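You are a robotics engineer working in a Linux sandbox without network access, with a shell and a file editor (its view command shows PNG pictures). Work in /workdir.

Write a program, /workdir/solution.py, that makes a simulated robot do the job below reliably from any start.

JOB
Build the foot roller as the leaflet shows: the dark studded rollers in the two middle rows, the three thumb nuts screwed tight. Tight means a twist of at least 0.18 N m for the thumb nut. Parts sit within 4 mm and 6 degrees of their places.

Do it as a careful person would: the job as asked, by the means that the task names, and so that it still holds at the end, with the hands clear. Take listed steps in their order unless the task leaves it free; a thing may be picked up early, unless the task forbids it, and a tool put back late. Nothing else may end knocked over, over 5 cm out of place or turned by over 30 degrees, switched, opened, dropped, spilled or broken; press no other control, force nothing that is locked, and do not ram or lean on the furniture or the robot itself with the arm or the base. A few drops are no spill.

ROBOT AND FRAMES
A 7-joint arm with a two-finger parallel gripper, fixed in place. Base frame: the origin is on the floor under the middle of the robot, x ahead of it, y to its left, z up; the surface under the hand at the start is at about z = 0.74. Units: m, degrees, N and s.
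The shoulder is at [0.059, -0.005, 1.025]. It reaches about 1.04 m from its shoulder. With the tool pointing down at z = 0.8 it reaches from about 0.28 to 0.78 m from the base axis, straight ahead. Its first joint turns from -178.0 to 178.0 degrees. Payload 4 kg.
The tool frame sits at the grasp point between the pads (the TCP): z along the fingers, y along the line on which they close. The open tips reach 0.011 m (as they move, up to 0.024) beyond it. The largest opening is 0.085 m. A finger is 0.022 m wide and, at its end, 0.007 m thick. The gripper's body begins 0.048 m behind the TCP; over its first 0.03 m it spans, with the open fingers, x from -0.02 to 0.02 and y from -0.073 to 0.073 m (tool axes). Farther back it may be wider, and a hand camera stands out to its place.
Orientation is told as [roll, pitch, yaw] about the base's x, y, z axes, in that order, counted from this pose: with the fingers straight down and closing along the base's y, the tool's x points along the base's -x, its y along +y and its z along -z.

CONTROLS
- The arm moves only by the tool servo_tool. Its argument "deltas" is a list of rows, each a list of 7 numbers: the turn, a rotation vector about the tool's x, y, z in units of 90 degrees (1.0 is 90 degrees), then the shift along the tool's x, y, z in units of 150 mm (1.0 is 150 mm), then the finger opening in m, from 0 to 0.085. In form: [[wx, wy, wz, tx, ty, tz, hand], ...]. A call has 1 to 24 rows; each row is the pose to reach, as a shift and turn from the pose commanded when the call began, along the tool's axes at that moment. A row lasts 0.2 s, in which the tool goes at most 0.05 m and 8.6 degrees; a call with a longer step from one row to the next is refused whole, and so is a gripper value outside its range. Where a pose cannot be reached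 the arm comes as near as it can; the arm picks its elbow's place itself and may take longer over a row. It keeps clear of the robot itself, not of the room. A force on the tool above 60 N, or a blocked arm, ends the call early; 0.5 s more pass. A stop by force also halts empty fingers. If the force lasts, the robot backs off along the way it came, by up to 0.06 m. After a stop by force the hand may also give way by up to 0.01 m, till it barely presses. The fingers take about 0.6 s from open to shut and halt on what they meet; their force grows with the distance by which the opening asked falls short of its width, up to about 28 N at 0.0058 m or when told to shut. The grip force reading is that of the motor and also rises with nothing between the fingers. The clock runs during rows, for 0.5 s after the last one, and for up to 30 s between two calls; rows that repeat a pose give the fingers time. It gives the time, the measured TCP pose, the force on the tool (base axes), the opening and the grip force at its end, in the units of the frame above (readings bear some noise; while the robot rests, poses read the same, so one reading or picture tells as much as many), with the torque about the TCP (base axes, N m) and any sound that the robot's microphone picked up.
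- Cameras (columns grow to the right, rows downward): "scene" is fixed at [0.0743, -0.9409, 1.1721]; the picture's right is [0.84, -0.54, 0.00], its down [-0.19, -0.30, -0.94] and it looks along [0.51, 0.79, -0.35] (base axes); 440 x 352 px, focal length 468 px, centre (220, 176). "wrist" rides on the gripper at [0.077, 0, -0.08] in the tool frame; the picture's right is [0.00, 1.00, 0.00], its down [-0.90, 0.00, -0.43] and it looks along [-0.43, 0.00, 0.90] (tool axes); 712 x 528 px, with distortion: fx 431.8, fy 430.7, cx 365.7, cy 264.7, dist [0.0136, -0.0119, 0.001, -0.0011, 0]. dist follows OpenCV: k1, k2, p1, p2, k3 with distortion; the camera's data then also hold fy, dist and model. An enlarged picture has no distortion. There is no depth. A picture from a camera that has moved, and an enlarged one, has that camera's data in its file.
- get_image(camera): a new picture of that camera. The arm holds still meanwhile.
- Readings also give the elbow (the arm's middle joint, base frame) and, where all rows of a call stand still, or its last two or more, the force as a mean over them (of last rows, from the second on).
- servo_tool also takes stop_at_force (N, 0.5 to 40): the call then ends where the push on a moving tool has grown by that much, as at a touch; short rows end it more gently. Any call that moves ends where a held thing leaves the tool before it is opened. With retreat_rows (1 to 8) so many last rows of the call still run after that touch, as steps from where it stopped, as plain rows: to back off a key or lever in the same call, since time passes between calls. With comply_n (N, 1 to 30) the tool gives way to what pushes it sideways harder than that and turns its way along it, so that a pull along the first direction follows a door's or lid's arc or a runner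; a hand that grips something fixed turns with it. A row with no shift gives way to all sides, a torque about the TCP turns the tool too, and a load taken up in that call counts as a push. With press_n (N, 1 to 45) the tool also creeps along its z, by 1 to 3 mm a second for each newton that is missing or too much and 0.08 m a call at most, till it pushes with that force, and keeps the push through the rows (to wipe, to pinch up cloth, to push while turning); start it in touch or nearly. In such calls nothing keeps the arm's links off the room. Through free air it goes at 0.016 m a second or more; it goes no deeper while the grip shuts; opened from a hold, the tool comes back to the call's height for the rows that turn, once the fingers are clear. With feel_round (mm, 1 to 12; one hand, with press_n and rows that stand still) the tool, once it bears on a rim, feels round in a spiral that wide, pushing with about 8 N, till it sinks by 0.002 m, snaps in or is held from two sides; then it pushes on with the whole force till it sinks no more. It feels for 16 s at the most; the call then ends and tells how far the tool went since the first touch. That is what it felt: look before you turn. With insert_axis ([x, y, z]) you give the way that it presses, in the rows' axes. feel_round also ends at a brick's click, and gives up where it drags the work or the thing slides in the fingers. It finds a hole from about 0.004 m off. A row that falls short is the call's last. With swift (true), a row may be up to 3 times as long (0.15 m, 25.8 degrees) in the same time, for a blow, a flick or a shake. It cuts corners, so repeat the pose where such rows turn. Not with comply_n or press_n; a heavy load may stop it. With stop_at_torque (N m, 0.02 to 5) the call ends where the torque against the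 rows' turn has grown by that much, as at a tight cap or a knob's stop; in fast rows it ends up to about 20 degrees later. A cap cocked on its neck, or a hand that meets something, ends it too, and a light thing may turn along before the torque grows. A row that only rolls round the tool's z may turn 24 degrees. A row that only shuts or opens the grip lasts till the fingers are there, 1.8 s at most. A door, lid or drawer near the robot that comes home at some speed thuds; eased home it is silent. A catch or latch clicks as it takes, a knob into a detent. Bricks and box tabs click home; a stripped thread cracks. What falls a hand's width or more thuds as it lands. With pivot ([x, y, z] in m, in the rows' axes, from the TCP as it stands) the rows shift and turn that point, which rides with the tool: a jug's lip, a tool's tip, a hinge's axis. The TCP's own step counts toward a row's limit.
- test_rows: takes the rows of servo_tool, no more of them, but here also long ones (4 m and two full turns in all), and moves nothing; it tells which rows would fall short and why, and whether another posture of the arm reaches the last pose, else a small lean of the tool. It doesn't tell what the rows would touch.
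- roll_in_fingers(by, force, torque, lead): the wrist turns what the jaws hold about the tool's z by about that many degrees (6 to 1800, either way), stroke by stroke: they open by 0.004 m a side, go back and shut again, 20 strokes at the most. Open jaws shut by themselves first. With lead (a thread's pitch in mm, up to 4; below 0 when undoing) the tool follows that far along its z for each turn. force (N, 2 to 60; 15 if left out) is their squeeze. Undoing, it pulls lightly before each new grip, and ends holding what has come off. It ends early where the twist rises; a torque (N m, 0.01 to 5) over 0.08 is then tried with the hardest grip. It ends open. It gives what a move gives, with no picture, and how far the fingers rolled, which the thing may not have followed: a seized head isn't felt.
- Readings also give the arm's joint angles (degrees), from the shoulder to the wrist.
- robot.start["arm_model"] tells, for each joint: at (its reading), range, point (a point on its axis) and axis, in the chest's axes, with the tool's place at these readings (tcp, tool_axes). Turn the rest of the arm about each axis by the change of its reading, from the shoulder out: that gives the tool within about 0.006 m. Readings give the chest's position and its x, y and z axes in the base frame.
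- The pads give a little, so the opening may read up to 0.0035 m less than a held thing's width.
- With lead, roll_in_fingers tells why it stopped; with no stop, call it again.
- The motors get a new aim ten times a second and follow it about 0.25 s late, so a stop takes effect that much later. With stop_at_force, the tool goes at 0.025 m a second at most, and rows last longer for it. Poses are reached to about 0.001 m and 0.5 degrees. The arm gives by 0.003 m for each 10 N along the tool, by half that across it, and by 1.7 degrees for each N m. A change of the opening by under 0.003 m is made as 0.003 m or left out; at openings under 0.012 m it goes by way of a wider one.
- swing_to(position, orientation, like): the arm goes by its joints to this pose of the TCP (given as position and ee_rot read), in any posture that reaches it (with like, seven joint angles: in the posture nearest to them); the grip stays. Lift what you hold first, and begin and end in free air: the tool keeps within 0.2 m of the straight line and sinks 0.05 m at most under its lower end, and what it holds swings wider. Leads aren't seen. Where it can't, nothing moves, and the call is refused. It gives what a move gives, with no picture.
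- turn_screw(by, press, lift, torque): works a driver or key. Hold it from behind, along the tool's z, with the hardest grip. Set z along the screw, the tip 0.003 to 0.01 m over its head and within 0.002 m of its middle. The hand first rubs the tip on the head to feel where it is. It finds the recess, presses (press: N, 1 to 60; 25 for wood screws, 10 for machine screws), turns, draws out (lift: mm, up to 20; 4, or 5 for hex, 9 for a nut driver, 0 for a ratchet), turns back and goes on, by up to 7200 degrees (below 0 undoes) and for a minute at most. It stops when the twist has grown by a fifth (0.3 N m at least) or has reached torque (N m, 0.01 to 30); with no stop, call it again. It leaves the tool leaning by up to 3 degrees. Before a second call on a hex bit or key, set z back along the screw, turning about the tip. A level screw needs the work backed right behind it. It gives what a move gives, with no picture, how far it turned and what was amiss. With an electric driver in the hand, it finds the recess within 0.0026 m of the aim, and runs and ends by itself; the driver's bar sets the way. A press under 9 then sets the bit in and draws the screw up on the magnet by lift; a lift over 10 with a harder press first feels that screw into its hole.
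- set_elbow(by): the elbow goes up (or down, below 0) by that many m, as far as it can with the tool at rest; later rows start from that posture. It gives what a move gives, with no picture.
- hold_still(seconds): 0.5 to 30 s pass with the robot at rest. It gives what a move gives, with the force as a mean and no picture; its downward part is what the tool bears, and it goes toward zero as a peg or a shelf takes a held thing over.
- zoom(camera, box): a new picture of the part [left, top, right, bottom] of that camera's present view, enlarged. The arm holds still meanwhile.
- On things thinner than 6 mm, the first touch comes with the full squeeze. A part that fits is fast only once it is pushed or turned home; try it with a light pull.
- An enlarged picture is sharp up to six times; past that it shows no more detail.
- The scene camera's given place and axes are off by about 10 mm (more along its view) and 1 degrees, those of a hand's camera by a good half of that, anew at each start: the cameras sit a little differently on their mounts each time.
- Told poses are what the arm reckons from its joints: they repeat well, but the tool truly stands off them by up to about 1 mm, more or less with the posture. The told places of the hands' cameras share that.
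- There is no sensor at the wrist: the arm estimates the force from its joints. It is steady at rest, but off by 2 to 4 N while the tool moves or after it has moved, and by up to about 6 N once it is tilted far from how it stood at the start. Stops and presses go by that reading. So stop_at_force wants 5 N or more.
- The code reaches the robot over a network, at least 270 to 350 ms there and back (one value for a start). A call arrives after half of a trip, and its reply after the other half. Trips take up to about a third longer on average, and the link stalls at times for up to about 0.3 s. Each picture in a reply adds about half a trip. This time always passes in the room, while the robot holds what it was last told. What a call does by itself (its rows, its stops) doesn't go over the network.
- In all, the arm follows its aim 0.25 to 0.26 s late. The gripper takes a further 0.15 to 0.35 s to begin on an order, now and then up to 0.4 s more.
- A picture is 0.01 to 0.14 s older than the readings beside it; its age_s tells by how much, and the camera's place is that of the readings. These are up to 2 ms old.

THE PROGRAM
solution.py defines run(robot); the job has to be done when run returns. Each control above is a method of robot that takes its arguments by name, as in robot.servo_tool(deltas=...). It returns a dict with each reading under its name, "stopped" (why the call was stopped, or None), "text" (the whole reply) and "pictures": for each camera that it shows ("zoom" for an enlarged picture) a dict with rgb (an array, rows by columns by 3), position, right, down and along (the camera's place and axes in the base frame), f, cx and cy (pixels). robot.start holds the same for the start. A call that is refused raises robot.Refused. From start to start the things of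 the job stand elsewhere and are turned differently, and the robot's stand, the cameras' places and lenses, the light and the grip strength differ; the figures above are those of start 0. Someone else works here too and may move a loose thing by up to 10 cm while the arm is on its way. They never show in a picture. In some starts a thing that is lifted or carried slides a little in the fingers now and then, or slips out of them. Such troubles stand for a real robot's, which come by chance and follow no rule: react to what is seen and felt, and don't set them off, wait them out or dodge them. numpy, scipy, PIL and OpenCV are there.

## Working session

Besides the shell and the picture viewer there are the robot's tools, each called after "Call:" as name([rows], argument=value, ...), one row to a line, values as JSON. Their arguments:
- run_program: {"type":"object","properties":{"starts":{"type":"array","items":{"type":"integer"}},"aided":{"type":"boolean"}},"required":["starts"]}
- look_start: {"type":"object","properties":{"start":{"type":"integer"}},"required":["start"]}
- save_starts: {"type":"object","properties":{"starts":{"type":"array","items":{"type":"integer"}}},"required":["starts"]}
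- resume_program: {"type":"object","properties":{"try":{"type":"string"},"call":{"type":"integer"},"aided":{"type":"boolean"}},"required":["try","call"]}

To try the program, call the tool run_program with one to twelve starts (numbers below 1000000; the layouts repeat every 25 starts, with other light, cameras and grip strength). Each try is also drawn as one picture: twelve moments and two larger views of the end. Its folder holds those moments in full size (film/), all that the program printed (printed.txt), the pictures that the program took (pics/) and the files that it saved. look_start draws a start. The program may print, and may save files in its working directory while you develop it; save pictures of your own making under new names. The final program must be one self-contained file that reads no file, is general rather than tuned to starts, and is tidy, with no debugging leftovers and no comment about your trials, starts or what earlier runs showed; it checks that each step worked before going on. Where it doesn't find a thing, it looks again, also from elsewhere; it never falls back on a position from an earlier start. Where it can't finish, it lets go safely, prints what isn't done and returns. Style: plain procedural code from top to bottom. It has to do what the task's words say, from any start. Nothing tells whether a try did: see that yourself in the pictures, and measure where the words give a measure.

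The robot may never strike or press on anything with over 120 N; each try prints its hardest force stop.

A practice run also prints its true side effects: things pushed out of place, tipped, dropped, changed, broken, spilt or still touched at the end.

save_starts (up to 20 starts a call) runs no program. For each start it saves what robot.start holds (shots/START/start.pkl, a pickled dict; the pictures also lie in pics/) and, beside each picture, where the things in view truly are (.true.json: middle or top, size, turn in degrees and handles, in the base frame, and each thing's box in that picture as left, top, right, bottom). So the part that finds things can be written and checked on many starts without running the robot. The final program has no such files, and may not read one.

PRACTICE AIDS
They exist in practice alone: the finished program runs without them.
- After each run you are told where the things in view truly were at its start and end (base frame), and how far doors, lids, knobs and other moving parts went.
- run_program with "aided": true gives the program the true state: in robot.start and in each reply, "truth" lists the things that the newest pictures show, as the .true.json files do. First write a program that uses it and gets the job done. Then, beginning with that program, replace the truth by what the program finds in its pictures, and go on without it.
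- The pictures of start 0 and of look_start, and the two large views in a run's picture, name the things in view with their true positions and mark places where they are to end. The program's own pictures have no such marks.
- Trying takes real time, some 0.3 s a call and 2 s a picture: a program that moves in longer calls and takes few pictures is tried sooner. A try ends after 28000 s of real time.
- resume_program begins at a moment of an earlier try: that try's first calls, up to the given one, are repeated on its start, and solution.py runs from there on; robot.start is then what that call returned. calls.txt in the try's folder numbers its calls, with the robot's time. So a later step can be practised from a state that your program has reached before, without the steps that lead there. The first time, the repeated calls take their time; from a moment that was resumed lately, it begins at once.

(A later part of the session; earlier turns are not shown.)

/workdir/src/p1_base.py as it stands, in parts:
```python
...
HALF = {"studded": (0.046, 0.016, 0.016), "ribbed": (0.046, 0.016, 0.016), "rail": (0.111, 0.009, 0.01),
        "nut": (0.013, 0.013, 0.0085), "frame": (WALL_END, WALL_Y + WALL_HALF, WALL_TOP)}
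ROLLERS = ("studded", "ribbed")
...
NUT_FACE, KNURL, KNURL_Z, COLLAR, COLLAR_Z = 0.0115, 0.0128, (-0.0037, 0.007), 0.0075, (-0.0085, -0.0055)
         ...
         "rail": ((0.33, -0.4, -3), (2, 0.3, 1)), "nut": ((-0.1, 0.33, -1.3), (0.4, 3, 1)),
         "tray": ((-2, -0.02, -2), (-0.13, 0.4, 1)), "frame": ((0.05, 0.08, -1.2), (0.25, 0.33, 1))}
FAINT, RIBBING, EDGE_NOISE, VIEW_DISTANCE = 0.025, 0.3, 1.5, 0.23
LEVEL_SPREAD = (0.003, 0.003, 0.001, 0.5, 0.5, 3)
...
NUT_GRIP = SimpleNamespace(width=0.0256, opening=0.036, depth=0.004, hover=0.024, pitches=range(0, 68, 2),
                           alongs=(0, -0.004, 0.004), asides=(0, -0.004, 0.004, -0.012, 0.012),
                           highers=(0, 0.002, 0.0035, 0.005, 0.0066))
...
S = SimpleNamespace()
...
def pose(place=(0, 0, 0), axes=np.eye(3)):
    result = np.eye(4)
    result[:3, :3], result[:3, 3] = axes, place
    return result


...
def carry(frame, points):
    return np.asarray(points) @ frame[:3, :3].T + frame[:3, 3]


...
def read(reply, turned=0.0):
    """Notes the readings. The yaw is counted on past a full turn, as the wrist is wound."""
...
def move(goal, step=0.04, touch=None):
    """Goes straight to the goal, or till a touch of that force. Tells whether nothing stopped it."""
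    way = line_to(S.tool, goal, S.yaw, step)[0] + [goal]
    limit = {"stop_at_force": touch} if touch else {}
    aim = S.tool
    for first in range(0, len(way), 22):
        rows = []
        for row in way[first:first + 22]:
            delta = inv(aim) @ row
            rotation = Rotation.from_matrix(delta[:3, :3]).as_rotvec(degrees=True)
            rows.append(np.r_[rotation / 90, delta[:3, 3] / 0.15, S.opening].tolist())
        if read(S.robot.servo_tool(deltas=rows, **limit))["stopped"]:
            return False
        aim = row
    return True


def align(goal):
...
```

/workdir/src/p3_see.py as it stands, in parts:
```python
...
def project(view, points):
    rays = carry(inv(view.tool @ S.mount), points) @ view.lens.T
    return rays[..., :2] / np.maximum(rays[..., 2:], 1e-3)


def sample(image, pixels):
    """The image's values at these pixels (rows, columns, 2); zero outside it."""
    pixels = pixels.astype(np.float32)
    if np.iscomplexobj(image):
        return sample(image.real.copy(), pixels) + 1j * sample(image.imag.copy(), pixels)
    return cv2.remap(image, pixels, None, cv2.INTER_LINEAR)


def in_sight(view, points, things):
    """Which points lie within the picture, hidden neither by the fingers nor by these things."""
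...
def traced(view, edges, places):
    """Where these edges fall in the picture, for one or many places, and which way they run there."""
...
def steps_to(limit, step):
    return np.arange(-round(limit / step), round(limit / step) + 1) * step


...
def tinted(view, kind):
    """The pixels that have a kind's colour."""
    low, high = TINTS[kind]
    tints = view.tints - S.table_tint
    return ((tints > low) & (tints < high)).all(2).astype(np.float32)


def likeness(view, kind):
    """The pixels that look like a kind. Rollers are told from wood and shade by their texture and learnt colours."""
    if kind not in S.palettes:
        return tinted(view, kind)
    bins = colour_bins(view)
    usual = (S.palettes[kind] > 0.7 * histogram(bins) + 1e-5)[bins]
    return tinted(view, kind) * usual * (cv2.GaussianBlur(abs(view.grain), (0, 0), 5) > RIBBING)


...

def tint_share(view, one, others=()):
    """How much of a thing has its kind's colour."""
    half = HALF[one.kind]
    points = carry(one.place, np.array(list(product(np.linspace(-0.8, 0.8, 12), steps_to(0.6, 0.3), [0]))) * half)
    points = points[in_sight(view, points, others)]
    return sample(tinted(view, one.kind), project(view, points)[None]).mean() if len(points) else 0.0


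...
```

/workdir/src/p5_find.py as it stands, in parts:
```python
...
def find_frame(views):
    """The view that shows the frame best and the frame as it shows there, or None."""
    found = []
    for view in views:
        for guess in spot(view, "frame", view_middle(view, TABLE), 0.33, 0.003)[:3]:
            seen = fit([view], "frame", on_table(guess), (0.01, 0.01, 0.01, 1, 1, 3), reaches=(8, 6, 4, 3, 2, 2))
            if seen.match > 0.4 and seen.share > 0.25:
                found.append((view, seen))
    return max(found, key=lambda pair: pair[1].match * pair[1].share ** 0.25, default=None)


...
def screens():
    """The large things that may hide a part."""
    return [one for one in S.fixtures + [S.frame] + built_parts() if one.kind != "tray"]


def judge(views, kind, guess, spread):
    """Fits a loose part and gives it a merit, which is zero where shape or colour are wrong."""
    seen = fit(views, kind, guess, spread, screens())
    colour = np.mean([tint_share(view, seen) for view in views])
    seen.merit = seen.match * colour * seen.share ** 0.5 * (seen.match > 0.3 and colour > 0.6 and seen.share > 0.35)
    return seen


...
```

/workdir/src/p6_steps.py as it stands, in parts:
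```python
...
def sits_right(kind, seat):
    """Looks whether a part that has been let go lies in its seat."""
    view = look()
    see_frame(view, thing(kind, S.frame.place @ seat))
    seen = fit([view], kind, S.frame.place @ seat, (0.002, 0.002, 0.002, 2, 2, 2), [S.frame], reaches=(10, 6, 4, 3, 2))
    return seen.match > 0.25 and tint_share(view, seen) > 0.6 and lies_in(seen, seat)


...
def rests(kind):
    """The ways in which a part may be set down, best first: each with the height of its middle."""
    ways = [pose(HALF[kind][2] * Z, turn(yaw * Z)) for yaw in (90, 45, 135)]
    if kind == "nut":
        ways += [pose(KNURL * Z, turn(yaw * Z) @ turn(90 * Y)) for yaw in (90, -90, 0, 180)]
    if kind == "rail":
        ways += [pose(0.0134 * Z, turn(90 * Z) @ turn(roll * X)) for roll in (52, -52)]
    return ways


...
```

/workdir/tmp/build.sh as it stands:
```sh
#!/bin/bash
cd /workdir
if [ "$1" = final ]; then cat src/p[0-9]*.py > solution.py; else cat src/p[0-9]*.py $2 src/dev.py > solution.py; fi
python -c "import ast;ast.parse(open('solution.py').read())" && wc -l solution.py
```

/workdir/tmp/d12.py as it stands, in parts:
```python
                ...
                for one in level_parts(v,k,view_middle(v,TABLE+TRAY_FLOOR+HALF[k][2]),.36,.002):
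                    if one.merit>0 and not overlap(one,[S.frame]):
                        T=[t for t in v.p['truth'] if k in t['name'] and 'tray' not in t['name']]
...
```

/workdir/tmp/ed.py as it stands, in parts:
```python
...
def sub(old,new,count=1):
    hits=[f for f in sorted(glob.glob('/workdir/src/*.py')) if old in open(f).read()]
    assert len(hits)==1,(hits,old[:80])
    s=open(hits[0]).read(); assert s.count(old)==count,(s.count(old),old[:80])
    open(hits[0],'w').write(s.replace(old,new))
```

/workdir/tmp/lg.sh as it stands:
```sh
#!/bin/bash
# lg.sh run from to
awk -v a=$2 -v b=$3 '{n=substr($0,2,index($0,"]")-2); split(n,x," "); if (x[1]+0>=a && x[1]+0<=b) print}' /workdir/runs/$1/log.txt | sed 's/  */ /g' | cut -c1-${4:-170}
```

```bash
cd /workdir; cat tmp/ed.py; cat > tmp/e.py <<'EOF'
exec(open('/workdir/tmp/ed.py').read())
sub('''    return tinted(view, kind) * usual * (cv2.GaussianBlur(abs(view.grain), (0, 0), 5) > RIBBING)
''','''    textured = cv2.GaussianBlur(abs(view.grain), (0, 0), 5) > TEXTURE
    return cv2.morphologyEx(tinted(view, kind) * usual * textured, cv2.MORPH_CLOSE, np.ones((5, 5)))
''')
sub('''def tint_share(view, one, others=()):
    """How much of a thing has its kind's colour."""
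    half = HALF[one.kind]
    points = carry(one.place, np.array(list(product(np.linspace(-0.8, 0.8, 12), steps_to(0.6, 0.3), [0]))) * half)
    points = points[in_sight(view, points, others)]
    return sample(tinted(view, one.kind), project(view, points)[None]).mean() if len(points) else 0.0
''','''def surface(views, one):
    """How much of a thing has its kind's colour, and how clearly edges run across it, as on a roller."""
    points = np.array(list(product(np.linspace(-0.8, 0.8, 60), steps_to(0.6, 0.3), [0]))) * HALF[one.kind]
    edges, found = np.c_[points, np.tile(X, (len(points), 1))], []
    for view in views:
        seen = in_sight(view, carry(one.place, points), screens()[1:2])
        if seen.any():
            pixels, way = traced(view, edges[seen], one.place)
            grain = sample(view.grain, pixels[None])[0] * (way[:, 0] - 1j * way[:, 1]) ** 2
            found.append(np.c_[sample(tinted(view, one.kind), pixels[None])[0], (abs(grain) - grain.real) / 2])
    return np.vstack(found).mean(0) if found else (0.0, 0.0)
''')
sub('''    colour = np.mean([tint_share(view, seen) for view in views])
    seen.merit = seen.match * colour * seen.share ** 0.5 * (seen.match > 0.3 and colour > 0.6 and seen.share > 0.35)
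''','''    colour, ribbing = surface(views, seen)
    likely = seen.match > 0.3 and seen.share > 0.35 and colour > 0.6 and (kind not in ROLLERS or ribbing > RIBBING)
    seen.merit = seen.match * colour * seen.share ** 0.5 * likely
''')
sub('tint_share(view, seen) > 0.6','surface([view], seen)[0] > 0.6')
sub('FAINT, RIBBING, EDGE_NOISE, VIEW_DISTANCE = 0.025, 0.3, 1.5, 0.23','FAINT, TEXTURE, RIBBING, EDGE_NOISE, VIEW_DISTANCE = 0.025, 0.28, 0.055, 1.5, 0.23')
sub('''    found = []
    for best in np.argsort(-scores.max(1)):''','''    found = []
    for best in np.argsort(2 * points[:, 2] - scores.max(1)):''')
sub('alongs=(0, -0.004, 0.004)','alongs=(0, -0.004, 0.004, -0.007, 0.007)')
sub('ways += [pose(KNURL * Z,','ways += [pose((KNURL + 0.005) * Z,')
sub('''         "tray": ((-2, -0.02, -2), (-0.13, 0.4, 1)), "frame": ((0.05, 0.08, -1.2), (0.25, 0.33, 1))}''','''         "tray": ((-2, -0.02, -2), (-0.13, 0.4, 1)), "frame": ((0.05, 0.08, -1.2), (0.25, 0.33, 1))}''')
EOF
python tmp/e.py; grep -n "screens()\[1:2\]\|TINTS\[" src/p*.py
```

```text
import sys,glob
def sub(old,new,count=1):
    hits=[f for f in sorted(glob.glob('/workdir/src/*.py')) if old in open(f).read()]
    assert len(hits)==1,(hits,old[:80])
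    s=open(hits[0]).read(); assert s.count(old)==count,(s.count(old),old[:80])
    open(hits[0],'w').write(s.replace(old,new))
src/p3_see.py:166:    low, high = TINTS[kind]
src/p3_see.py:192:        seen = in_sight(view, carry(one.place, points), screens()[1:2])
```

```bash
cd /workdir; cat > tmp/e.py <<'EOF'
exec(open('/workdir/tmp/ed.py').read())
sub('screens()[1:2])','[S.frame])')
sub('''        if read(S.robot.servo_tool(deltas=rows, **limit))["stopped"]:
            return False
''','''        try:
            if read(S.robot.servo_tool(deltas=rows, **limit))["stopped"]:
                return False
        except S.robot.Refused:
            return False
''')
EOF
python tmp/e.py; (OMP_NUM_THREADS=1 python tmp/d7.py 017_start8 > tmp/o1.txt 2>&1 &  OMP_NUM_THREADS=1 python tmp/d7.py 017_start15 016_start20 016_start23 > tmp/o2.txt 2>&1; wait); cat tmp/o1.txt tmp/o2.txt | cut -c1-200
```

```text
t8 22 stu 1 ov [ 0 -2  1] [-7 -2 22] | [1 0 0]->[2 1 1] m0.47/0.43 | [ 1  0 24]->[2 2 8] m0.34/0.30 t2/1/5
t8 33 stu 2 ov [ 0 -2  1] [-1  4  1] | [ 4  0 -4]->[1 1 0] m0.48/0.42 | [ 2 -1 -4]->[1 1 0] m0.49/0.44 t2/1/5
t8 47 stu 1 ov [-1 -1  8] [ -8 -22  43] | [ 3  2 -4]->[2 1 0] m0.46/0.42 | [-1  2 20]->[2 1 1] m0.47/0.44 t2/1/5
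t8 58 stu 1 ov [ 4  2 -4] [-3  2 17] | [ 3  5 -5]->[1 1 2] m0.45/0.41 | [-5  5 19]->[-8  6 27] m0.15/0.00 t1/1/5
t8 72 stu 1 ov [ 0 -5  0] [  0 -12  21] | [ 0 -2 -2]->[2 0 1] m0.48/0.39 | [ 4 -2 22]->[2 0 1] m0.48/0.39 t2/1/6
t8 86 stu 1 ov [0 2 0] [ 0 -5 21] | [ 2 -6  6]->[2 0 0] m0.55/0.45 | [ 2  2 46]->[  5 -17   7] m0.21/0.00 t2/1/5
t8 106 stu 1 ov [0 2 7] [ 21  16 -14] | [ 1  2 -2]->[ 2 -1 -1] m0.46/0.35 | [-3  2 22]->[-6  0  5] m0.19/0.00 t2/1/4
t8 117 stu 1 ov [-2  0 11] [-9  0 32] | [10 -2  8]->[-9  1 -2] m0.24/0.00 | [10  6 36]->[ 8  5 23] m0.16/0.00 t1/0/6
t8 131 stu 1 ov [-2  0 -3] [-9  0 25] | [-1  2 -4]->[ 1 -1  0] m0.50/0.30 | [  3 -14  16]->[ 1 -2 -1] m0.33/0.21 t2/1/4
t8 142 stu 1 ov [5 0 4] [-16 -21  53] | [ 1  1 -4]->[ 1  0 -1] m0.47/0.32 | [  1 -15  20]->[ 0 -4 -2] m0.20/0.00 t1/1/5
t8 152 stu 1 ov [-2  0 11] [-9  0 32] | [2 0 0]->[-1  0  0] m0.33/0.22 | [-10 -16  28]->[-1 -7  7] m0.16/0.00 t1/1/4
t8 162 stu 1 ov [-2  0 -3] [  5 -35  46] | [1 2 4]->[ 1 -1  0] m0.45/0.37 | [-7 10 36]->[-5  3 19] m0.18/0.00 t1/1/6
t8 181 stu 1 ov [5 0 4] [  5 -21  46] | [1 2 4]->[ 1 -1  0] m0.44/0.37 | [-7 10 36]->[-5  1 16] m0.19/0.00 t1/1/6
t8 195 stu 1 ov [-2  0 11] [-9  0 32] | [-3 -1  0]->[ 1 -1  0] m0.47/0.32 | [  5 -37  56]->[  8 -29  44] m0.09/0.00 t1/0/4
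15 25 stu 1 ov [ 0 -3  1] [-7 -3 22] | [ 2  3 -4]->[1 0 0] m0.54/0.47 | [-6 -5 24]->[1 0 2] m0.45/0.40 t2/1/6
15 39 stu 1 ov [ 4  5 -4] [-3  5 17] | [ 2  3 -1]->[1 0 1] m0.48/0.42 | [-2 -5 23]->[-10 -18  32] m0.14/0.00 t2/1/5
15 50 stu 1 ov [  0 -20  28] [-12  90  18] |  t2/0/0
15 69 stu 1 ov [0 1 0] [14  8 42] |  t2/0/0
15 88 stu 1 ov [  0 -20  28] [  7 -27  63] |  t1/0/0
15 101 stu 1 ov [0 1 0] [21  8 42] |  t2/0/0
15 118 stu 1 ov [-4 -2  8] [ -4 -44   8] | [ 3  0 -1]->[0 1 1] m0.45/0.40 | [-5 -4 19]->[-11   1   9] m0.22/0.00 t1/1/5
15 135 rib 1 ov [-1  0  3] [-8  0 24] | [-1  4 -5]->[0 1 0] m0.59/0.56 | [-1 -4 19]->[0 1 0] m0.59/0.56 t2/1/6
15 152 rib 1 ov [-2 -4 -2] [-9  3 19] | [-1  0  1]->[0 0 1] m0.58/0.54 | [ 7  0 29]->[2 1 9] m0.29/0.00 t2/1/6
15 169 rai 1 ov [-1 -1 -1] [-1 -1 13] | [-7  1 -5]->[0 0 0] m0.74/0.68 | [-7  1 11]->[0 0 0] m0.74/0.69 t1/1/26
15 186 nut 1 ov [-1  1  3] [-1 -6 17] | [-5 -2 -3]->[0 0 1] m0.56/0.46 | [-1  6 17]->[-2  2  9] m0.30/0.27 t1/0/13
15 202 nut 1 ov [-1  2  1] [-8 -5 15] | [1 2 2]->[0 0 1] m0.64/0.61 | [-3  6 18]->[0 0 1] m0.64/0.61 t1/0/12
15 213 nut 1 ov [ 3  3 -4] [-11   3  17] | [ 0  2 -3]->[0 0 0] m0.50/0.50 | [-4  2 13]->[0 0 0] m0.50/0.50 t1/0/13
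15 224 nut 1 ov [ 2 -1  3] [ 2 -1 17] | [ 2 -2 -3]->[ 0 -1  1] m0.47/0.47 | [-2  2 13]->[ 0 -1  1] m0.47/0.47 t1/0/12
15 239 nut 1 ov [-3  3  8] [-10   3  22] | [-1  1  2]->[0 0 1] m0.70/0.69 | [-5  5 18]->[0 0 1] m0.70/0.69 t1/0/13
20 28 stu 1 ov [-4 -2  8] [-18  -2  43] | [-2 -1  4]->[0 0 0] m0.52/0.47 | [-6 -1 28]->[ 2 -1  8] m0.28/0.00 t1/1/4
20 51 rib 1 ov [1 3 1] [-6 -4 22] | [-2 -1  4]->[0 0 0] m0.56/0.53 | [-2 -1 28]->[ 2 -2  8] m0.23/0.00 t2/1/5
20 65 rib 1 ov [3 0 1] [ 174 -366  -17] | [0 0 4]->[0 0 0] m0.60/0.57 | [-8  0 24]->[0 0 0] m0.60/0.57 t2/1/4
20 96 nut 1 ov [2 2 2] [-5  2 16] | [0 2 8]->[0 0 1] m0.69/0.69 | [-4  2 24]->[-1 -1  8] m0.42/0.41 t1/0/12
20 107 nut 1 ov [-4 -1  9] [-11  -1  23] | [-3  1  8]->[0 0 1] m0.68/0.68 | [-7  1 24]->[-1 -3  9] m0.45/0.42 t1/0/12
20 118 nut 1 ov [ 0 -1  2] [-7 -1 16] | [0 1 8]->[0 0 1] m0.69/0.69 | [-4  1 24]->[ 1 -3 11] m0.40/0.36 t1/0/13
20 129 nut 1 ov [0 0 1] [ 0  0 15] | [-2 -1  2]->[0 0 0] m0.68/0.68 | [-6  3 18]->[0 0 0] m0.68/0.68 t1/0/13
23 44 rib 1 ov [-3 -3  1] [-10   4  29] | [1 0 4]->[0 0 0] m0.57/0.53 | [-3  0 28]->[2 2 8] m0.25/0.00 t2/0/4
23 58 rai 1 ov [-3  2 -1] [-3  2 13] | [2 3 0]->[1 0 0] m0.83/0.72 | [-2 39 16]->[1 0 0] m0.83/0.72 t1/1/24
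23 78 nut 1 ov [-5 -5  8] [-19 -12  29] | [0 8 2]->[0 1 1] m0.57/0.42 | [-8  0 14]->[0 1 1] m0.57/0.42 t1/0/12
23 88 nut 1 ov [2 2 1] [-12  -5  15] | [-3  0  2]->[1 1 1] m0.56/0.45 | [-11   4  18]->[-6  1  4] m0.47/0.37 t1/0/12
23 98 nut 1 ov [-5  2  1] [-19 -12  22] | [-23   3  18]->[-32   4  24] m0.61/0.00 | [-35   3  26]->[-35   4  27] m0.61/0.00 t1/0/6
23 111 nut 2 ov [-1  3  8] [-8  3 22] | [-4  0  2]->[0 0 1] m0.60/0.55 | [-12   0  14]->[0 0 1] m0.60/0.55 t1/0/14
23 124 nut 1 ov [2 2 1] [-12  -5  15] |  t1/0/0
23 137 nut 1 ov [2 2 1] [-19 -12  22] | [-6  1  6]->[0 1 1] m0.58/0.50 | [-14   1  18]->[-5  1  4] m0.46/0.39 t1/0/12
23 147 nut 1 ov [-5 -5  8] [-19 -12  29] | [-4  2  2]->[-4  1  4] m0.57/0.35 | [-16   2  14]->[-5  1  4] m0.57/0.35 t1/0/7
23 160 nut 1 ov [2 2 1] [-12  -5  15] | [-6  0  6]->[1 1 0] m0.58/0.52 | [-14   0  18]->[-6  1  6] m0.46/0.40 t1/0/11
23 170 nut 1 ov [-5 -5  8] [-19 -12  22] | [-4  1  2]->[1 1 0] m0.57/0.38 | [-12   1  14]->[-6  1  5] m0.53/0.36 t1/0/8
```

```bash
cd /workdir; tmp/build.sh dev
```

```text
1522 solution.py
```

Call:
run_program(starts=[23,13,16,25,26,27,29,32], aided=true)

```text
start 23: the program ran to its end; ended at 2473 s after 952 calls; force stops 0; side effects: none; picture: runs/018_start23/film.png
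truly, at the start (base frame, m): foot roller frame middle [0.64, -0.1, 0.774], turned -90.0 degrees; ribbed roller middle [0.552, 0.254, 0.762], turned -90.0 degrees; ribbed roller middle [0.614, 0.126, 0.762], turned -90.0 degrees; studded roller middle [0.552, 0.126, 0.762], turned -90.0 degrees; studded roller middle [0.676, 0.254, 0.762], turned -90.0 degrees; studded roller middle [0.676, 0.126, 0.762], turned -90.0 degrees; studded roller middle [0.738, 0.126, 0.762], turned -90.0 degrees; ribbed roller middle [0.614, 0.254, 0.762], turned -90.0 degrees; ribbed roller middle [0.738, 0.254, 0.762], turned -90.0 degrees; cover rail middle [0.49, -0.302, 0.75], turned 2.0 degrees; cover rail middle [0.645, -0.352, 0.762], turned -90.0 degrees; cover rail middle [0.645, -0.404, 0.762], turned -90.0 degrees; thumb nut middle [0.462, -0.509, 0.748], turned 126.0 degrees; thumb nut middle [0.725, -0.565, 0.748], turned 112.0 degrees; thumb nut middle [0.881, -0.364, 0.748], turned 68.0 degrees
truly, at the end (base frame, m): foot roller frame middle [0.64, -0.1, 0.774], turned -90.0 degrees; ribbed roller middle [0.562, -0.159, 0.773], turned -90.0 degrees; ribbed roller middle [0.562, -0.04, 0.773], turned -90.0 degrees; studded roller middle [0.614, -0.16, 0.773], turned -90.0 degrees; studded roller middle [0.666, -0.159, 0.773], turned -90.0 degrees; studded roller middle [0.615, -0.041, 0.773], turned -90.0 degrees; studded roller middle [0.667, -0.041, 0.773], turned -90.0 degrees; ribbed roller middle [0.719, -0.159, 0.773], turned -90.0 degrees; ribbed roller middle [0.719, -0.041, 0.773], turned -90.0 degrees; cover rail middle [0.641, 0.018, 0.789], turned -90.0 degrees; cover rail middle [0.64, -0.1, 0.789], turned -90.0 degrees; cover rail middle [0.64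, -0.218, 0.789], turned -90.0 degrees; thumb nut middle [0.64, -0.1, 0.807], turned 105.0 degrees; thumb nut middle [0.64, -0.219, 0.807], turned 9.0 degrees; thumb nut middle [0.64, 0.018, 0.807], turned 47.0 degrees; foot roller leaflet middle [0.877, -0.1, 0.873], turned -90.0 degrees
The foot roller is built.
notes: plan_seating@316 insert@316 travel@318 pick@376 plan_seating@376 plan_seating@376 plan_seating@376 plan_seating@376 plan_seating@376 plan_seating@376 plan_seating@376 plan_seating@376 plan_seating@376 plan_seating@376 plan_seating@376 plan_seating@376 plan_seating@376 plan_seating@376 plan_seating@3 | pics 123 calls 952 cpu 181

start 13: the program ran to its end; ended at 1730 s after 634 calls; force stops 0; side effects: none; picture: runs/018_start13/film.png
truly, at the start (base frame, m): foot roller frame middle [0.64, -0.2, 0.774], turned -90.0 degrees; ribbed roller middle [0.552, 0.154, 0.762], turned -90.0 degrees; ribbed roller middle [0.614, 0.026, 0.762], turned -90.0 degrees; studded roller middle [0.552, 0.026, 0.762], turned -90.0 degrees; studded roller middle [0.676, 0.154, 0.762], turned -90.0 degrees; studded roller middle [0.676, 0.026, 0.762], turned -90.0 degrees; studded roller middle [0.738, 0.026, 0.762], turned -90.0 degrees; ribbed roller middle [0.614, 0.154, 0.762], turned -90.0 degrees; ribbed roller middle [0.738, 0.154, 0.762], turned -90.0 degrees; cover rail middle [0.645, -0.4, 0.762], turned -90.0 degrees; cover rail middle [0.645, -0.452, 0.762], turned -90.0 degrees; cover rail middle [0.645, -0.504, 0.762], turned -90.0 degrees; thumb nut middle [0.438, -0.481, 0.748], turned 141.0 degrees; thumb nut middle [0.398, -0.239, 0.748], turned 57.0 degrees; thumb nut middle [0.872, -0.46, 0.748], turned -154.0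 degrees
truly, at the end (base frame, m): foot roller frame middle [0.64, -0.2, 0.774], turned -90.0 degrees; ribbed roller middle [0.562, -0.259, 0.773], turned -90.0 degrees; ribbed roller middle [0.562, -0.141, 0.773], turned -90.0 degrees; studded roller middle [0.614, -0.141, 0.773], turned -90.0 degrees; studded roller middle [0.667, -0.26, 0.773], turned -90.0 degrees; studded roller middle [0.666, -0.142, 0.773], turned -90.0 degrees; studded roller middle [0.614, -0.259, 0.773], turned -90.0 degrees; ribbed roller middle [0.719, -0.26, 0.773], turned -90.0 degrees; ribbed roller middle [0.718, -0.141, 0.773], turned -90.0 degrees; cover rail middle [0.64, -0.081, 0.789], turned -90.0 degrees; cover rail middle [0.64, -0.2, 0.789], turned -90.0 degrees; cover rail middle [0.641, -0.318, 0.789], turned -90.0 degrees; thumb nut middle [0.64, -0.318, 0.807], turned 118.0 degrees; thumb nut middle [0.64, -0.081, 0.807], turned 35.0 degrees; thumb nut middle [0.64, -0.2, 0.807], turned -173.0 degrees; roller tray middle [0.645, 0.09, 0.748], turned -90.0 degrees
The foot roller is built.
notes:  | pics 68 calls 634 cpu 78

start 16: the program ran to its end; ended at 3091 s after 1360 calls; force stops 0; side effects: none; picture: runs/018_start16/film.png
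truly, at the start (base frame, m): foot roller frame middle [0.635, -0.046, 0.774], turned -92.0 degrees; ribbed roller middle [0.552, 0.304, 0.762], turned -90.0 degrees; ribbed roller middle [0.614, 0.176, 0.762], turned -90.0 degrees; studded roller middle [0.552, 0.176, 0.762], turned -90.0 degrees; studded roller middle [0.676, 0.304, 0.762], turned -90.0 degrees; studded roller middle [0.676, 0.176, 0.762], turned -90.0 degrees; studded roller middle [0.738, 0.176, 0.762], turned -90.0 degrees; ribbed roller middle [0.614, 0.304, 0.762], turned -90.0 degrees; ribbed roller middle [0.738, 0.304, 0.762], turned -90.0 degrees; cover rail middle [0.645, -0.25, 0.762], turned -90.0 degrees; cover rail middle [0.645, -0.302, 0.762], turned -90.0 degrees; cover rail middle [0.645, -0.354, 0.762], turned -90.0 degrees; thumb nut middle [0.495, -0.459, 0.748], turned 105.0 degrees; thumb nut middle [0.668, -0.446, 0.754], turned 26.0 degrees; thumb nut middle [0.75, -0.452, 0.754], turned 57.0 degrees; roller tray middle [0.645, 0.24, 0.748], turned -90.0 degrees
truly, at the end (base frame, m): foot roller frame middle [0.635, -0.045, 0.774], turned -92.0 degrees; ribbed roller middle [0.555, -0.102, 0.773], turned -92.0 degrees; ribbed roller middle [0.559, 0.017, 0.773], turned -92.0 degrees; studded roller middle [0.612, 0.015, 0.773], turned -92.0 degrees; studded roller middle [0.66, -0.105, 0.773], turned -92.0 degrees; studded roller middle [0.664, 0.012, 0.773], turned -92.0 degrees; studded roller middle [0.608, -0.104, 0.773], turned -92.0 degrees; ribbed roller middle [0.712, -0.108, 0.773], turned -92.0 degrees; ribbed roller middle [0.716, 0.011, 0.773], turned -92.0 degrees; cover rail middle [0.639, 0.073, 0.789], turned -92.0 degrees; cover rail middle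 [0.636, -0.045, 0.789], turned -92.0 degrees; cover rail middle [0.632, -0.164, 0.789], turned -92.0 degrees; thumb nut middle [0.635, -0.045, 0.807], turned 84.0 degrees; thumb nut middle [0.639, 0.073, 0.807], turned 14.0 degrees; thumb nut middle [0.483, -0.138, 0.753], turned 106.0 degrees; foot roller leaflet middle [0.878, -0.05, 0.873], turned -90.0 degrees
Not done: nut, nut
notes: tighten@587 insert@689 insert@812 insert@931 insert@1048 travel@1120 insert@1120 insert@1227 travel@1300 insert@1300 | pics 193 calls 1360 cpu 358

start 25: the program ran to its end; ended at 1781 s after 653 calls; force stops 0; side effects: none; picture: runs/018_start25/film.png
truly, at the start (base frame, m): foot roller frame middle [0.645, -0.098, 0.774], turned -88.0 degrees; ribbed roller middle [0.549, 0.252, 0.762], turned -89.0 degrees; ribbed roller middle [0.615, 0.125, 0.762], turned -88.0 degrees; studded roller middle [0.553, 0.124, 0.762], turned -88.0 degrees; studded roller middle [0.674, 0.255, 0.762], turned -88.0 degrees; studded roller middle [0.677, 0.127, 0.762], turned -88.0 degrees; studded roller middle [0.739, 0.129, 0.762], turned -88.0 degrees; ribbed roller middle [0.611, 0.253, 0.762], turned -88.0 degrees; ribbed roller middle [0.736, 0.257, 0.762], turned -88.0 degrees; cover rail middle [0.658, -0.3, 0.762], turned -88.0 degrees; cover rail middle [0.66, -0.352, 0.762], turned -88.0 degrees; cover rail middle [0.661, -0.404, 0.762], turned -88.0 degrees; thumb nut middle [0.434, -0.505, 0.748], turned 40.0 degrees; thumb nut middle [0.616, -0.584, 0.748], turned 17.0 degrees; thumb nut middle [0.724, -0.451, 0.754], turned -155.0 degrees; roller tray middle [0.644, 0.19, 0.748], turned -88.0 degrees
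truly, at the end (base frame, m): foot roller frame middle [0.644, -0.098, 0.774], turned -88.0 degrees; ribbed roller middle [0.568, -0.161, 0.773], turned -88.0 degrees; ribbed roller middle [0.564, -0.042, 0.773], turned -89.0 degrees; studded roller middle [0.621, -0.158, 0.773], turned -88.0 degrees; studded roller middle [0.673, -0.157, 0.773], turned -88.0 degrees; studded roller middle [0.617, -0.039, 0.773], turned -88.0 degrees; studded roller middle [0.669, -0.038, 0.773], turned -88.0 degrees; ribbed roller middle [0.725, -0.155, 0.773], turned -88.0 degrees; ribbed roller middle [0.721, -0.036, 0.773], turned -88.0 degrees; cover rail middle [0.641, 0.021, 0.789], turned -88.0 degrees; cover rail middle [0.644, -0.098, 0.789], turned -88.0 degrees; cover rail middle [0.649, -0.216, 0.789], turned -88.0 degrees; thumb nut middle [0.644, -0.098, 0.807], turned 13.0 degrees; thumb nut middle [0.648, -0.216, 0.807], turned -5.0 degrees; thumb nut middle [0.64, 0.021, 0.807], turned -167.0 degrees; foot roller leaflet middle [0.885, -0.093, 0.873], turned -88.0 degrees
The foot roller is built.
notes: pick@471 | pics 69 calls 653 cpu 74

start 26: the program ran to its end; ended at 1571 s after 571 calls; force stops 0; side effects: none; picture: runs/018_start26/film.png
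truly, at the start (base frame, m): foot roller frame middle [0.615, -0.197, 0.774], turned -85.0 degrees; ribbed roller middle [0.552, 0.154, 0.762], turned -90.0 degrees; ribbed roller middle [0.614, 0.026, 0.762], turned -90.0 degrees; studded roller middle [0.552, 0.026, 0.762], turned -90.0 degrees; studded roller middle [0.676, 0.154, 0.762], turned -90.0 degrees; studded roller middle [0.676, 0.026, 0.762], turned -90.0 degrees; studded roller middle [0.738, 0.026, 0.762], turned -90.0 degrees; ribbed roller middle [0.614, 0.154, 0.762], turned -90.0 degrees; ribbed roller middle [0.738, 0.154, 0.762], turned -90.0 degrees; cover rail middle [0.645, -0.4, 0.762], turned -90.0 degrees; cover rail middle [0.645, -0.452, 0.762], turned -90.0 degrees; cover rail middle [0.645, -0.504, 0.762], turned -90.0 degrees; thumb nut middle [0.457, -0.518, 0.748], turned 102.0 degrees; thumb nut middle [0.44, -0.318, 0.748], turned 115.0 degrees; thumb nut middle [0.76, -0.678, 0.748], turned 77.0 degrees; roller tray middle [0.645, 0.09, 0.748], turned -90.0 degrees
truly, at the end (base frame, m): foot roller frame middle [0.615, -0.197, 0.774], turned -85.0 degrees; ribbed roller middle [0.543, -0.264, 0.773], turned -85.0 degrees; ribbed roller middle [0.532, -0.146, 0.773], turned -85.0 degrees; studded roller middle [0.584, -0.141, 0.773], turned -85.0 degrees; studded roller middle [0.646, -0.255, 0.773], turned -85.0 degrees; studded roller middle [0.635, -0.137, 0.773], turned -85.0 degrees; studded roller middle [0.595, -0.259, 0.773], turned -85.0 degrees; ribbed roller middle [0.698, -0.25, 0.773], turned -85.0 degrees; ribbed roller middle [0.688, -0.132, 0.773], turned -85.0 degrees; cover rail middle [0.604, -0.08, 0.789], turned -85.0 degrees; cover rail middle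 [0.615, -0.197, 0.789], turned -85.0 degrees; cover rail middle [0.625, -0.315, 0.789], turned -85.0 degrees; thumb nut middle [0.615, -0.197, 0.807], turned 78.0 degrees; thumb nut middle [0.604, -0.079, 0.807], turned 92.0 degrees; thumb nut middle [0.626, -0.315, 0.807], turned 43.0 degrees; roller tray middle [0.645, 0.09, 0.748], turned -90.0 degrees
The foot roller is built.
notes:  | pics 56 calls 571 cpu 60

start 27: the program ran to its end; ended at 1604 s after 585 calls; force stops 0; side effects: none; picture: runs/018_start27/film.png
truly, at the start (base frame, m): foot roller frame middle [0.64, -0.049, 0.774], turned -86.0 degrees; ribbed roller middle [0.552, 0.304, 0.762], turned -90.0 degrees; ribbed roller middle [0.614, 0.176, 0.762], turned -90.0 degrees; studded roller middle [0.552, 0.176, 0.762], turned -90.0 degrees; studded roller middle [0.676, 0.304, 0.762], turned -90.0 degrees; studded roller middle [0.676, 0.176, 0.762], turned -90.0 degrees; studded roller middle [0.738, 0.176, 0.762], turned -90.0 degrees; ribbed roller middle [0.614, 0.304, 0.762], turned -90.0 degrees; ribbed roller middle [0.738, 0.304, 0.762], turned -90.0 degrees; cover rail middle [0.645, -0.25, 0.762], turned -90.0 degrees; cover rail middle [0.645, -0.302, 0.762], turned -90.0 degrees; cover rail middle [0.645, -0.354, 0.762], turned -90.0 degrees; thumb nut middle [0.399, -0.198, 0.748], turned 55.0 degrees; thumb nut middle [0.467, -0.15, 0.748], turned 101.0 degrees; thumb nut middle [0.837, -0.412, 0.748], turned -67.0 degrees; cover rail tray middle [0.645, -0.34, 0.748], turned -90.0 degrees
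truly, at the end (base frame, m): foot roller frame middle [0.639, -0.048, 0.774], turned -85.0 degrees; ribbed roller middle [0.566, -0.114, 0.773], turned -85.0 degrees; ribbed roller middle [0.557, 0.004, 0.773], turned -86.0 degrees; studded roller middle [0.61, 0.008, 0.773], turned -86.0 degrees; studded roller middle [0.67, -0.106, 0.773], turned -85.0 degrees; studded roller middle [0.661, 0.013, 0.773], turned -85.0 degrees; studded roller middle [0.619, -0.109, 0.773], turned -85.0 degrees; ribbed roller middle [0.723, -0.102, 0.773], turned -85.0 degrees; ribbed roller middle [0.712, 0.016, 0.773], turned -86.0 degrees; cover rail middle [0.63, 0.069, 0.789], turned -85.0 degrees; cover rail middle [0.639, -0.048, 0.789], turned -85.0 degrees; cover rail middle [0.649, -0.166, 0.789], turned -85.0 degrees; thumb nut middle [0.639, -0.048, 0.807], turned 33.0 degrees; thumb nut middle [0.63, 0.07, 0.807], turned 80.0 degrees; thumb nut middle [0.649, -0.166, 0.807], turned -88.0 degrees; foot roller leaflet middle [0.877, -0.05, 0.873], turned -90.0 degrees
The foot roller is built.
notes:  | pics 57 calls 585 cpu 62

start 29: the program ran to its end; ended at 1569 s after 569 calls; force stops 0; side effects: none; picture: runs/018_start29/film.png
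truly, at the start (base frame, m): foot roller frame middle [0.648, -0.139, 0.774], turned -90.0 degrees; ribbed roller middle [0.552, 0.204, 0.762], turned -90.0 degrees; ribbed roller middle [0.614, 0.076, 0.762], turned -90.0 degrees; studded roller middle [0.552, 0.076, 0.762], turned -90.0 degrees; studded roller middle [0.676, 0.204, 0.762], turned -90.0 degrees; studded roller middle [0.676, 0.076, 0.762], turned -90.0 degrees; studded roller middle [0.738, 0.076, 0.762], turned -90.0 degrees; ribbed roller middle [0.614, 0.204, 0.762], turned -90.0 degrees; ribbed roller middle [0.738, 0.204, 0.762], turned -90.0 degrees; cover rail middle [0.645, -0.35, 0.762], turned -90.0 degrees; cover rail middle [0.645, -0.402, 0.762], turned -90.0 degrees; cover rail middle [0.645, -0.454, 0.762], turned -90.0 degrees; thumb nut middle [0.488, -0.411, 0.748], turned 96.0 degrees; thumb nut middle [0.393, -0.174, 0.748], turned -148.0 degrees; thumb nut middle [0.858, -0.438, 0.748], turned 67.0 degrees; cover rail tray middle [0.645, -0.44, 0.748], turned -90.0 degrees
truly, at the end (base frame, m): foot roller frame middle [0.648, -0.139, 0.774], turned -90.0 degrees; ribbed roller middle [0.571, -0.199, 0.773], turned -90.0 degrees; ribbed roller middle [0.57, -0.081, 0.773], turned -90.0 degrees; studded roller middle [0.623, -0.199, 0.773], turned -90.0 degrees; studded roller middle [0.675, -0.198, 0.773], turned -90.0 degrees; studded roller middle [0.622, -0.08, 0.773], turned -90.0 degrees; studded roller middle [0.674, -0.08, 0.773], turned -90.0 degrees; ribbed roller middle [0.727, -0.199, 0.773], turned -90.0 degrees; ribbed roller middle [0.727, -0.08, 0.773], turned -90.0 degrees; cover rail middle [0.648, -0.021, 0.789], turned -90.0 degrees; cover rail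 middle [0.649, -0.139, 0.789], turned -90.0 degrees; cover rail middle [0.649, -0.257, 0.789], turned -90.0 degrees; thumb nut middle [0.648, -0.139, 0.807], turned 73.0 degrees; thumb nut middle [0.648, -0.021, 0.807], turned -169.0 degrees; thumb nut middle [0.648, -0.258, 0.807], turned 45.0 degrees; foot roller leaflet middle [0.877, -0.15, 0.873], turned -90.0 degrees
The foot roller is built.
notes:  | pics 56 calls 569 cpu 60

start 32: the program ran to its end; ended at 1826 s after 700 calls; force stops 0; side effects: none; picture: runs/018_start32/film.png
truly, at the start (base frame, m): foot roller frame middle [0.609, -0.149, 0.774], turned -85.0 degrees; ribbed roller middle [0.552, 0.204, 0.762], turned -90.0 degrees; ribbed roller middle [0.614, 0.076, 0.762], turned -90.0 degrees; studded roller middle [0.552, 0.076, 0.762], turned -90.0 degrees; studded roller middle [0.676, 0.204, 0.762], turned -90.0 degrees; studded roller middle [0.676, 0.076, 0.762], turned -90.0 degrees; studded roller middle [0.738, 0.076, 0.762], turned -90.0 degrees; ribbed roller middle [0.614, 0.204, 0.762], turned -90.0 degrees; ribbed roller middle [0.738, 0.204, 0.762], turned -90.0 degrees; cover rail middle [0.645, -0.35, 0.762], turned -90.0 degrees; cover rail middle [0.645, -0.402, 0.762], turned -90.0 degrees; cover rail middle [0.645, -0.454, 0.762], turned -90.0 degrees; thumb nut middle [0.381, -0.185, 0.748], turned 112.0 degrees; thumb nut middle [0.687, -0.521, 0.754], turned 15.0 degrees; thumb nut middle [0.758, -0.529, 0.754], turned -178.0 degrees; roller tray middle [0.645, 0.14, 0.748], turned -90.0 degrees
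truly, at the end (base frame, m): foot roller frame middle [0.609, -0.149, 0.774], turned -85.0 degrees; ribbed roller middle [0.536, -0.214, 0.773], turned -86.0 degrees; ribbed roller middle [0.527, -0.096, 0.773], turned -85.0 degrees; studded roller middle [0.579, -0.092, 0.773], turned -85.0 degrees; studded roller middle [0.64, -0.205, 0.773], turned -86.0 degrees; studded roller middle [0.63, -0.088, 0.773], turned -85.0 degrees; studded roller middle [0.588, -0.21, 0.773], turned -85.0 degrees; ribbed roller middle [0.692, -0.202, 0.773], turned -85.0 degrees; ribbed roller middle [0.682, -0.083, 0.773], turned -85.0 degrees; cover rail middle [0.599, -0.031, 0.789], turned -85.0 degrees; cover rail middle [0.609, -0.149, 0.789], turned -85.0 degrees; cover rail middle [0.619, -0.267, 0.789], turned -85.0 degrees; thumb nut middle [0.599, -0.031, 0.807], turned 91.0 degrees; thumb nut middle [0.609, -0.149, 0.807], turned -15.0 degrees; thumb nut middle [0.619, -0.267, 0.807], turned 154.0 degrees; foot roller leaflet middle [0.878, -0.15, 0.873], turned -90.0 degrees
The foot roller is built.
notes: travel@154 insert@154 pick@411 | pics 80 calls 700 cpu 111
```

```bash
cd /workdir; tmp/lg.sh 018_start16 490 830 250 | uniq | head -70
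```

```text
[510 1110] survey v56 missing [0, 0, 0, 0] least merit 0.65 
[519 1128] examine None v59 at [ 430. -450.] -> nut[ 430.4 -450. 748.8] ax[ -0. 5. 100.] zz1.00 m0.59/0.59 err [0.4 0. 0.8] (tilt 0 yaw 57.0) cpu8
[519 1128] take_stock None missing [0, 0, 0, 0] cpu11
[519 1128] --- nut [ 0. 0. 67.5]
[528 1162] see_again True v60 [ 495. -458.5 749.2] err [0. 0.5 1.2] (tilt 0 yaw 105.0) tool [ 494.3 -458. 799.6] y-180 l0 j[-41. 57. 12. 61. -11. 63. 53.] 
[544 1190] see_held True v61 slid [ 0. -0.1 0.2 -0. 0.2 0. ] m 0.65/0.65 err [0.2 0.6 0.9] (tilt 1 yaw 106.0) 
[544 1190] see_frame True v61 [ 0.7 0.5 0.4 -0.2 -0.1 0.1] m 0.50/0.50 err [0.8 0.4 1.2] (tilt 0 yaw -92.0) 
[550 1200] press [-2.1, -2.9, 7.7] [0.6354, -0.0452, 0.8343]
[551 1201] insert True [635.4 -45.2 834.3] y-179 l1 j[ 2. 47. 12. 76. -10. 58. 13.] off [-0.2 -0. -0.1] 
[556 1208] see_frame True v62 [ 0. -0.1 -0.1 -0. -0. -0.1] m 0.47/0.47 err [0.8 0.3 1.1] (tilt 0 yaw -92.0) 
[566 1271] roll: None 720.0 [0.6354, -0.0454, 0.827] [0.55, 0.23, -0.07] 0.0384 
[569 1332] roll: None 720.0 [0.6347, -0.0447, 0.8289] [0.5, 0.08, -0.05] 0.0387 
[574 1404] roll: the twist at the wrist rose to the torque asked for 691.0 [0.635, -0.0455, 0.8296] [0.47, -0.07, -0.19] 0.0387 
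[576 1428] roll: None 45.0 [0.6361, -0.0449, 0.8302] [0.41, 0.12, -0.09] 0.0393 
[581 1454] roll: None 45.0 [0.6361, -0.0444, 0.831] [0.36, 0.03, -0.15] 0.04 
[586 1474] roll: None 45.0 [0.6354, -0.0453, 0.8309] [0.58, 0.11, -0.06] 0.0387 
[587 1476] tighten False 
[587 1476] build_in None 
[587 1476] put_aside None [635.4 -44.8 861. ] y-18 l0 
[615 1537] survey v69 missing [0, 0, 0, 1] least merit 0.64 
[624 1555] examine None v72 at [633. -44.] -> cpu22
[624 1555] take_stock None missing [0, 0, 0, 1] cpu25
[624 1555] --- nut [ 0. 0. 67.5]
[629 1586] see_again True v73 [ 430. -449.7 749.1] err [-0. 0.3 1.1] (tilt 0 yaw 57.0) tool [ 431.4 -449.8 799.2] y162 l0 j[-39. 52. 23. 75. -22. 57. 48.] 
[644 1612] see_held True v74 slid [ 0.4 -0.2 -0. 0. 0.1 -0. ] m 0.61/0.61 err [0.3 0.2 0.9] (tilt 0 yaw 58.0) 
[644 1612] see_frame True v74 [-0.1 -0.5 0.1 -0. 0.1 -0. ] m 0.51/0.51 err [ 0.3 -0.2 0.9] (tilt 0 yaw -92.0) 
[649 1620] STOP servo_tool in row 7: the force on the tool ch [0.6351, -0.0449, 0.8452] [-1.3, -1.8, 0.6] 0.0252
[650 1622] press [-2.0, -1.7, 5.0] [0.6354, -0.0449, 0.8452]
[654 1626] see_held True v75 slid [-0. 0. 0.1 0. 0. -0. ] m 0.61/0.61 err [ 0.3 -0.2 0.4] (tilt 0 yaw 58.0) 
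[654 1626] see_frame True v75 [ 0.2 -0.1 0.1 -0. -0. -0.1] m 0.51/0.51 err [ 0.5 -0.4 1. ] (tilt 0 yaw -92.0) 
[659 1634] STOP servo_tool in row 7: the force on the tool ch [0.6354, -0.0453, 0.845] [-1.0, -3.5, 1.5] 0.0252
[660 1635] press [-2.5, -3.4, 5.9] [0.6355, -0.0453, 0.845]
[664 1639] see_held True v76 slid [-0. -0. 0.1 0. 0. -0. ] m 0.63/0.62 err [0.2 0.6 0.8] (tilt 0 yaw 58.0) 
[664 1639] see_frame True v76 [-0.1 0.2 -0.1 0. 0. -0. ] m 0.51/0.51 err [ 0.5 -0.2 0.9] (tilt 0 yaw -92.0) 
[669 1647] STOP servo_tool in row 7: the force on the tool ch [0.6359, -0.0453, 0.8451] [-1.7, -3.1, -0.1] 0.0252
[670 1649] press [-3.1, -3.0, 4.4] [0.6361, -0.0454, 0.8451]
[674 1653] see_held True v77 slid [ 0. -0. 0.1 0. 0.2 -0. ] m 0.60/0.59 err [0.2 0.6 0.1] (tilt 0 yaw 58.0) 
[674 1653] see_frame True v77 [ 0.1 -0.1 0.1 0. -0. 0. ] m 0.53/0.53 err [ 0.5 -0.3 1. ] (tilt 0 yaw -92.0) 
[679 1661] STOP servo_tool in row 7: the force on the tool ch [0.6356, -0.0447, 0.8451] [-1.2, -3.3, 0.8] 0.0252
[680 1662] press [-2.5, -3.2, 5.0] [0.6357, -0.0448, 0.845]
[684 1666] see_held True v78 slid [ 0. 0. 0. 0. 0. -0.] m 0.59/0.59 err [-0.1 0.5 0.2] (tilt 0 yaw 58.0) 
[684 1666] see_frame True v78 [-0. -0.1 -0. 0. 0. 0. ] m 0.53/0.53 err [ 0.5 -0.4 1. ] (tilt 0 yaw -92.0) 
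[686 1671] STOP servo_tool in row 7: the force on the tool ch [0.6357, -0.0447, 0.845] [-1.6, -3.6, 2.0] 0.0252
[687 1672] press [-3.1, -3.5, 6.8] [0.6359, -0.0448, 0.845]
[689 1675] insert False [635.7 -44.8 856.2] y163 l0 j[ 8. 47. 23. 74. -18. 63. 0.] off [ 0. 0. 22.3] 
[689 1675] build_in None cpu4
[692 1685] STOP servo_tool in row 7: the force on the tool ch [0.4298, -0.0498, 0.7689] [0.1, -4.0, 1.5] 0.0252
[694 1688] put_aside None [430. -49.4 798.9] y162 l0 
[723 1748] survey v85 missing [0, 0, 0, 1] least merit 0.71 
[732 1767] examine None v88 at [430. -51.] -> nut[430. -49.7 748.6] ax[ -2. 1. 100.] zz1.00 m0.60/0.60 err [0. 0.3 0.6] (tilt 0 yaw 56.0) cpu13
[741 1794] examine None v91 at [633. -44.] -> cpu19
[741 1794] take_stock None missing [0, 0, 0, 1] cpu36
[741 1794] --- nut [ 0. 0. 67.5]
[749 1836] see_again True v92 [430.4 -50.3 749.2] err [ 0.4 -0.3 1.2] (tilt 0 yaw 56.0) tool [429.8 -49.8 799.4] y174 l1 j[ -3. 31. 6. 120. -5. 28. 7.] 
[764 1860] see_held True v93 slid [ 0. -0.2 0.1 0. 0.3 -0. ] m 0.60/0.59 err [ 0.3 -0.3 0.6] (tilt 1 yaw 57.0) 
[764 1860] see_frame True v93 [-0.1 -0.5 0.2 0. -0.1 -0.1] m 0.49/0.49 err [ 1. -0.2 1. ] (tilt 0 yaw -92.0) 
[769 1868] STOP servo_tool in row 7: the force on the tool ch [0.6351, -0.0445, 0.8455] [-1.3, -2.4, 2.0] 0.026
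[770 1870] press [-2.8, -2.7, 6.5] [0.6356, -0.0444, 0.8455]
[774 1874] see_held True v94 slid [-0.1 0. 0. 0. 0.1 -0. ] m 0.59/0.59 err [-0.1 0. 1.3] (tilt 0 yaw 58.0) 
[774 1874] see_frame True v94 [-0.4 -0. -0. -0.1 0. 0.1] m 0.50/0.50 err [ 0.6 -0.2 1. ] (tilt 0 yaw -92.0) 
[779 1882] STOP servo_tool in row 7: the force on the tool ch [0.6354, -0.0443, 0.8456] [-0.7, -2.8, 0.5] 0.026
[780 1884] press [-2.1, -2.7, 5.1] [0.6355, -0.0444, 0.8455]
[784 1888] see_held True v95 slid [-0. -0. 0. 0. -0. 0.] m 0.61/0.61 err [0.8 0.6 0.6] (tilt 0 yaw 58.0) 
[784 1888] see_frame True v95 [ 0.3 -0. -0.1 0. -0. 0. ] m 0.49/0.49 err [ 1. -0.2 0.9] (tilt 0 yaw -92.0) 
[789 1896] STOP servo_tool in row 7: the force on the tool ch [0.6355, -0.0445, 0.8453] [-0.1, -1.7, 0.5] 0.026
[790 1897] press [-1.7, -1.5, 4.9] [0.6356, -0.0445, 0.8453]
[794 1901] see_held True v96 slid [-0.1 0. 0.1 0. 0.1 -0. ] m 0.61/0.61 err [0.3 0.7 1.2] (tilt 0 yaw 58.0) 
[794 1901] see_frame True v96 [-0.1 0. 0. 0. 0.1 0. ] m 0.50/0.50 err [ 0.9 -0.2 0.9] (tilt 0 yaw -92.0) 
[799 1909] STOP servo_tool in row 7: the force on the tool ch [0.6358, -0.0455, 0.8453] [-1.9, -3.5, 0.5] 0.026
[800 1911] press [-3.4, -3.4, 5.1] [0.6359, -0.0456, 0.8453]
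```

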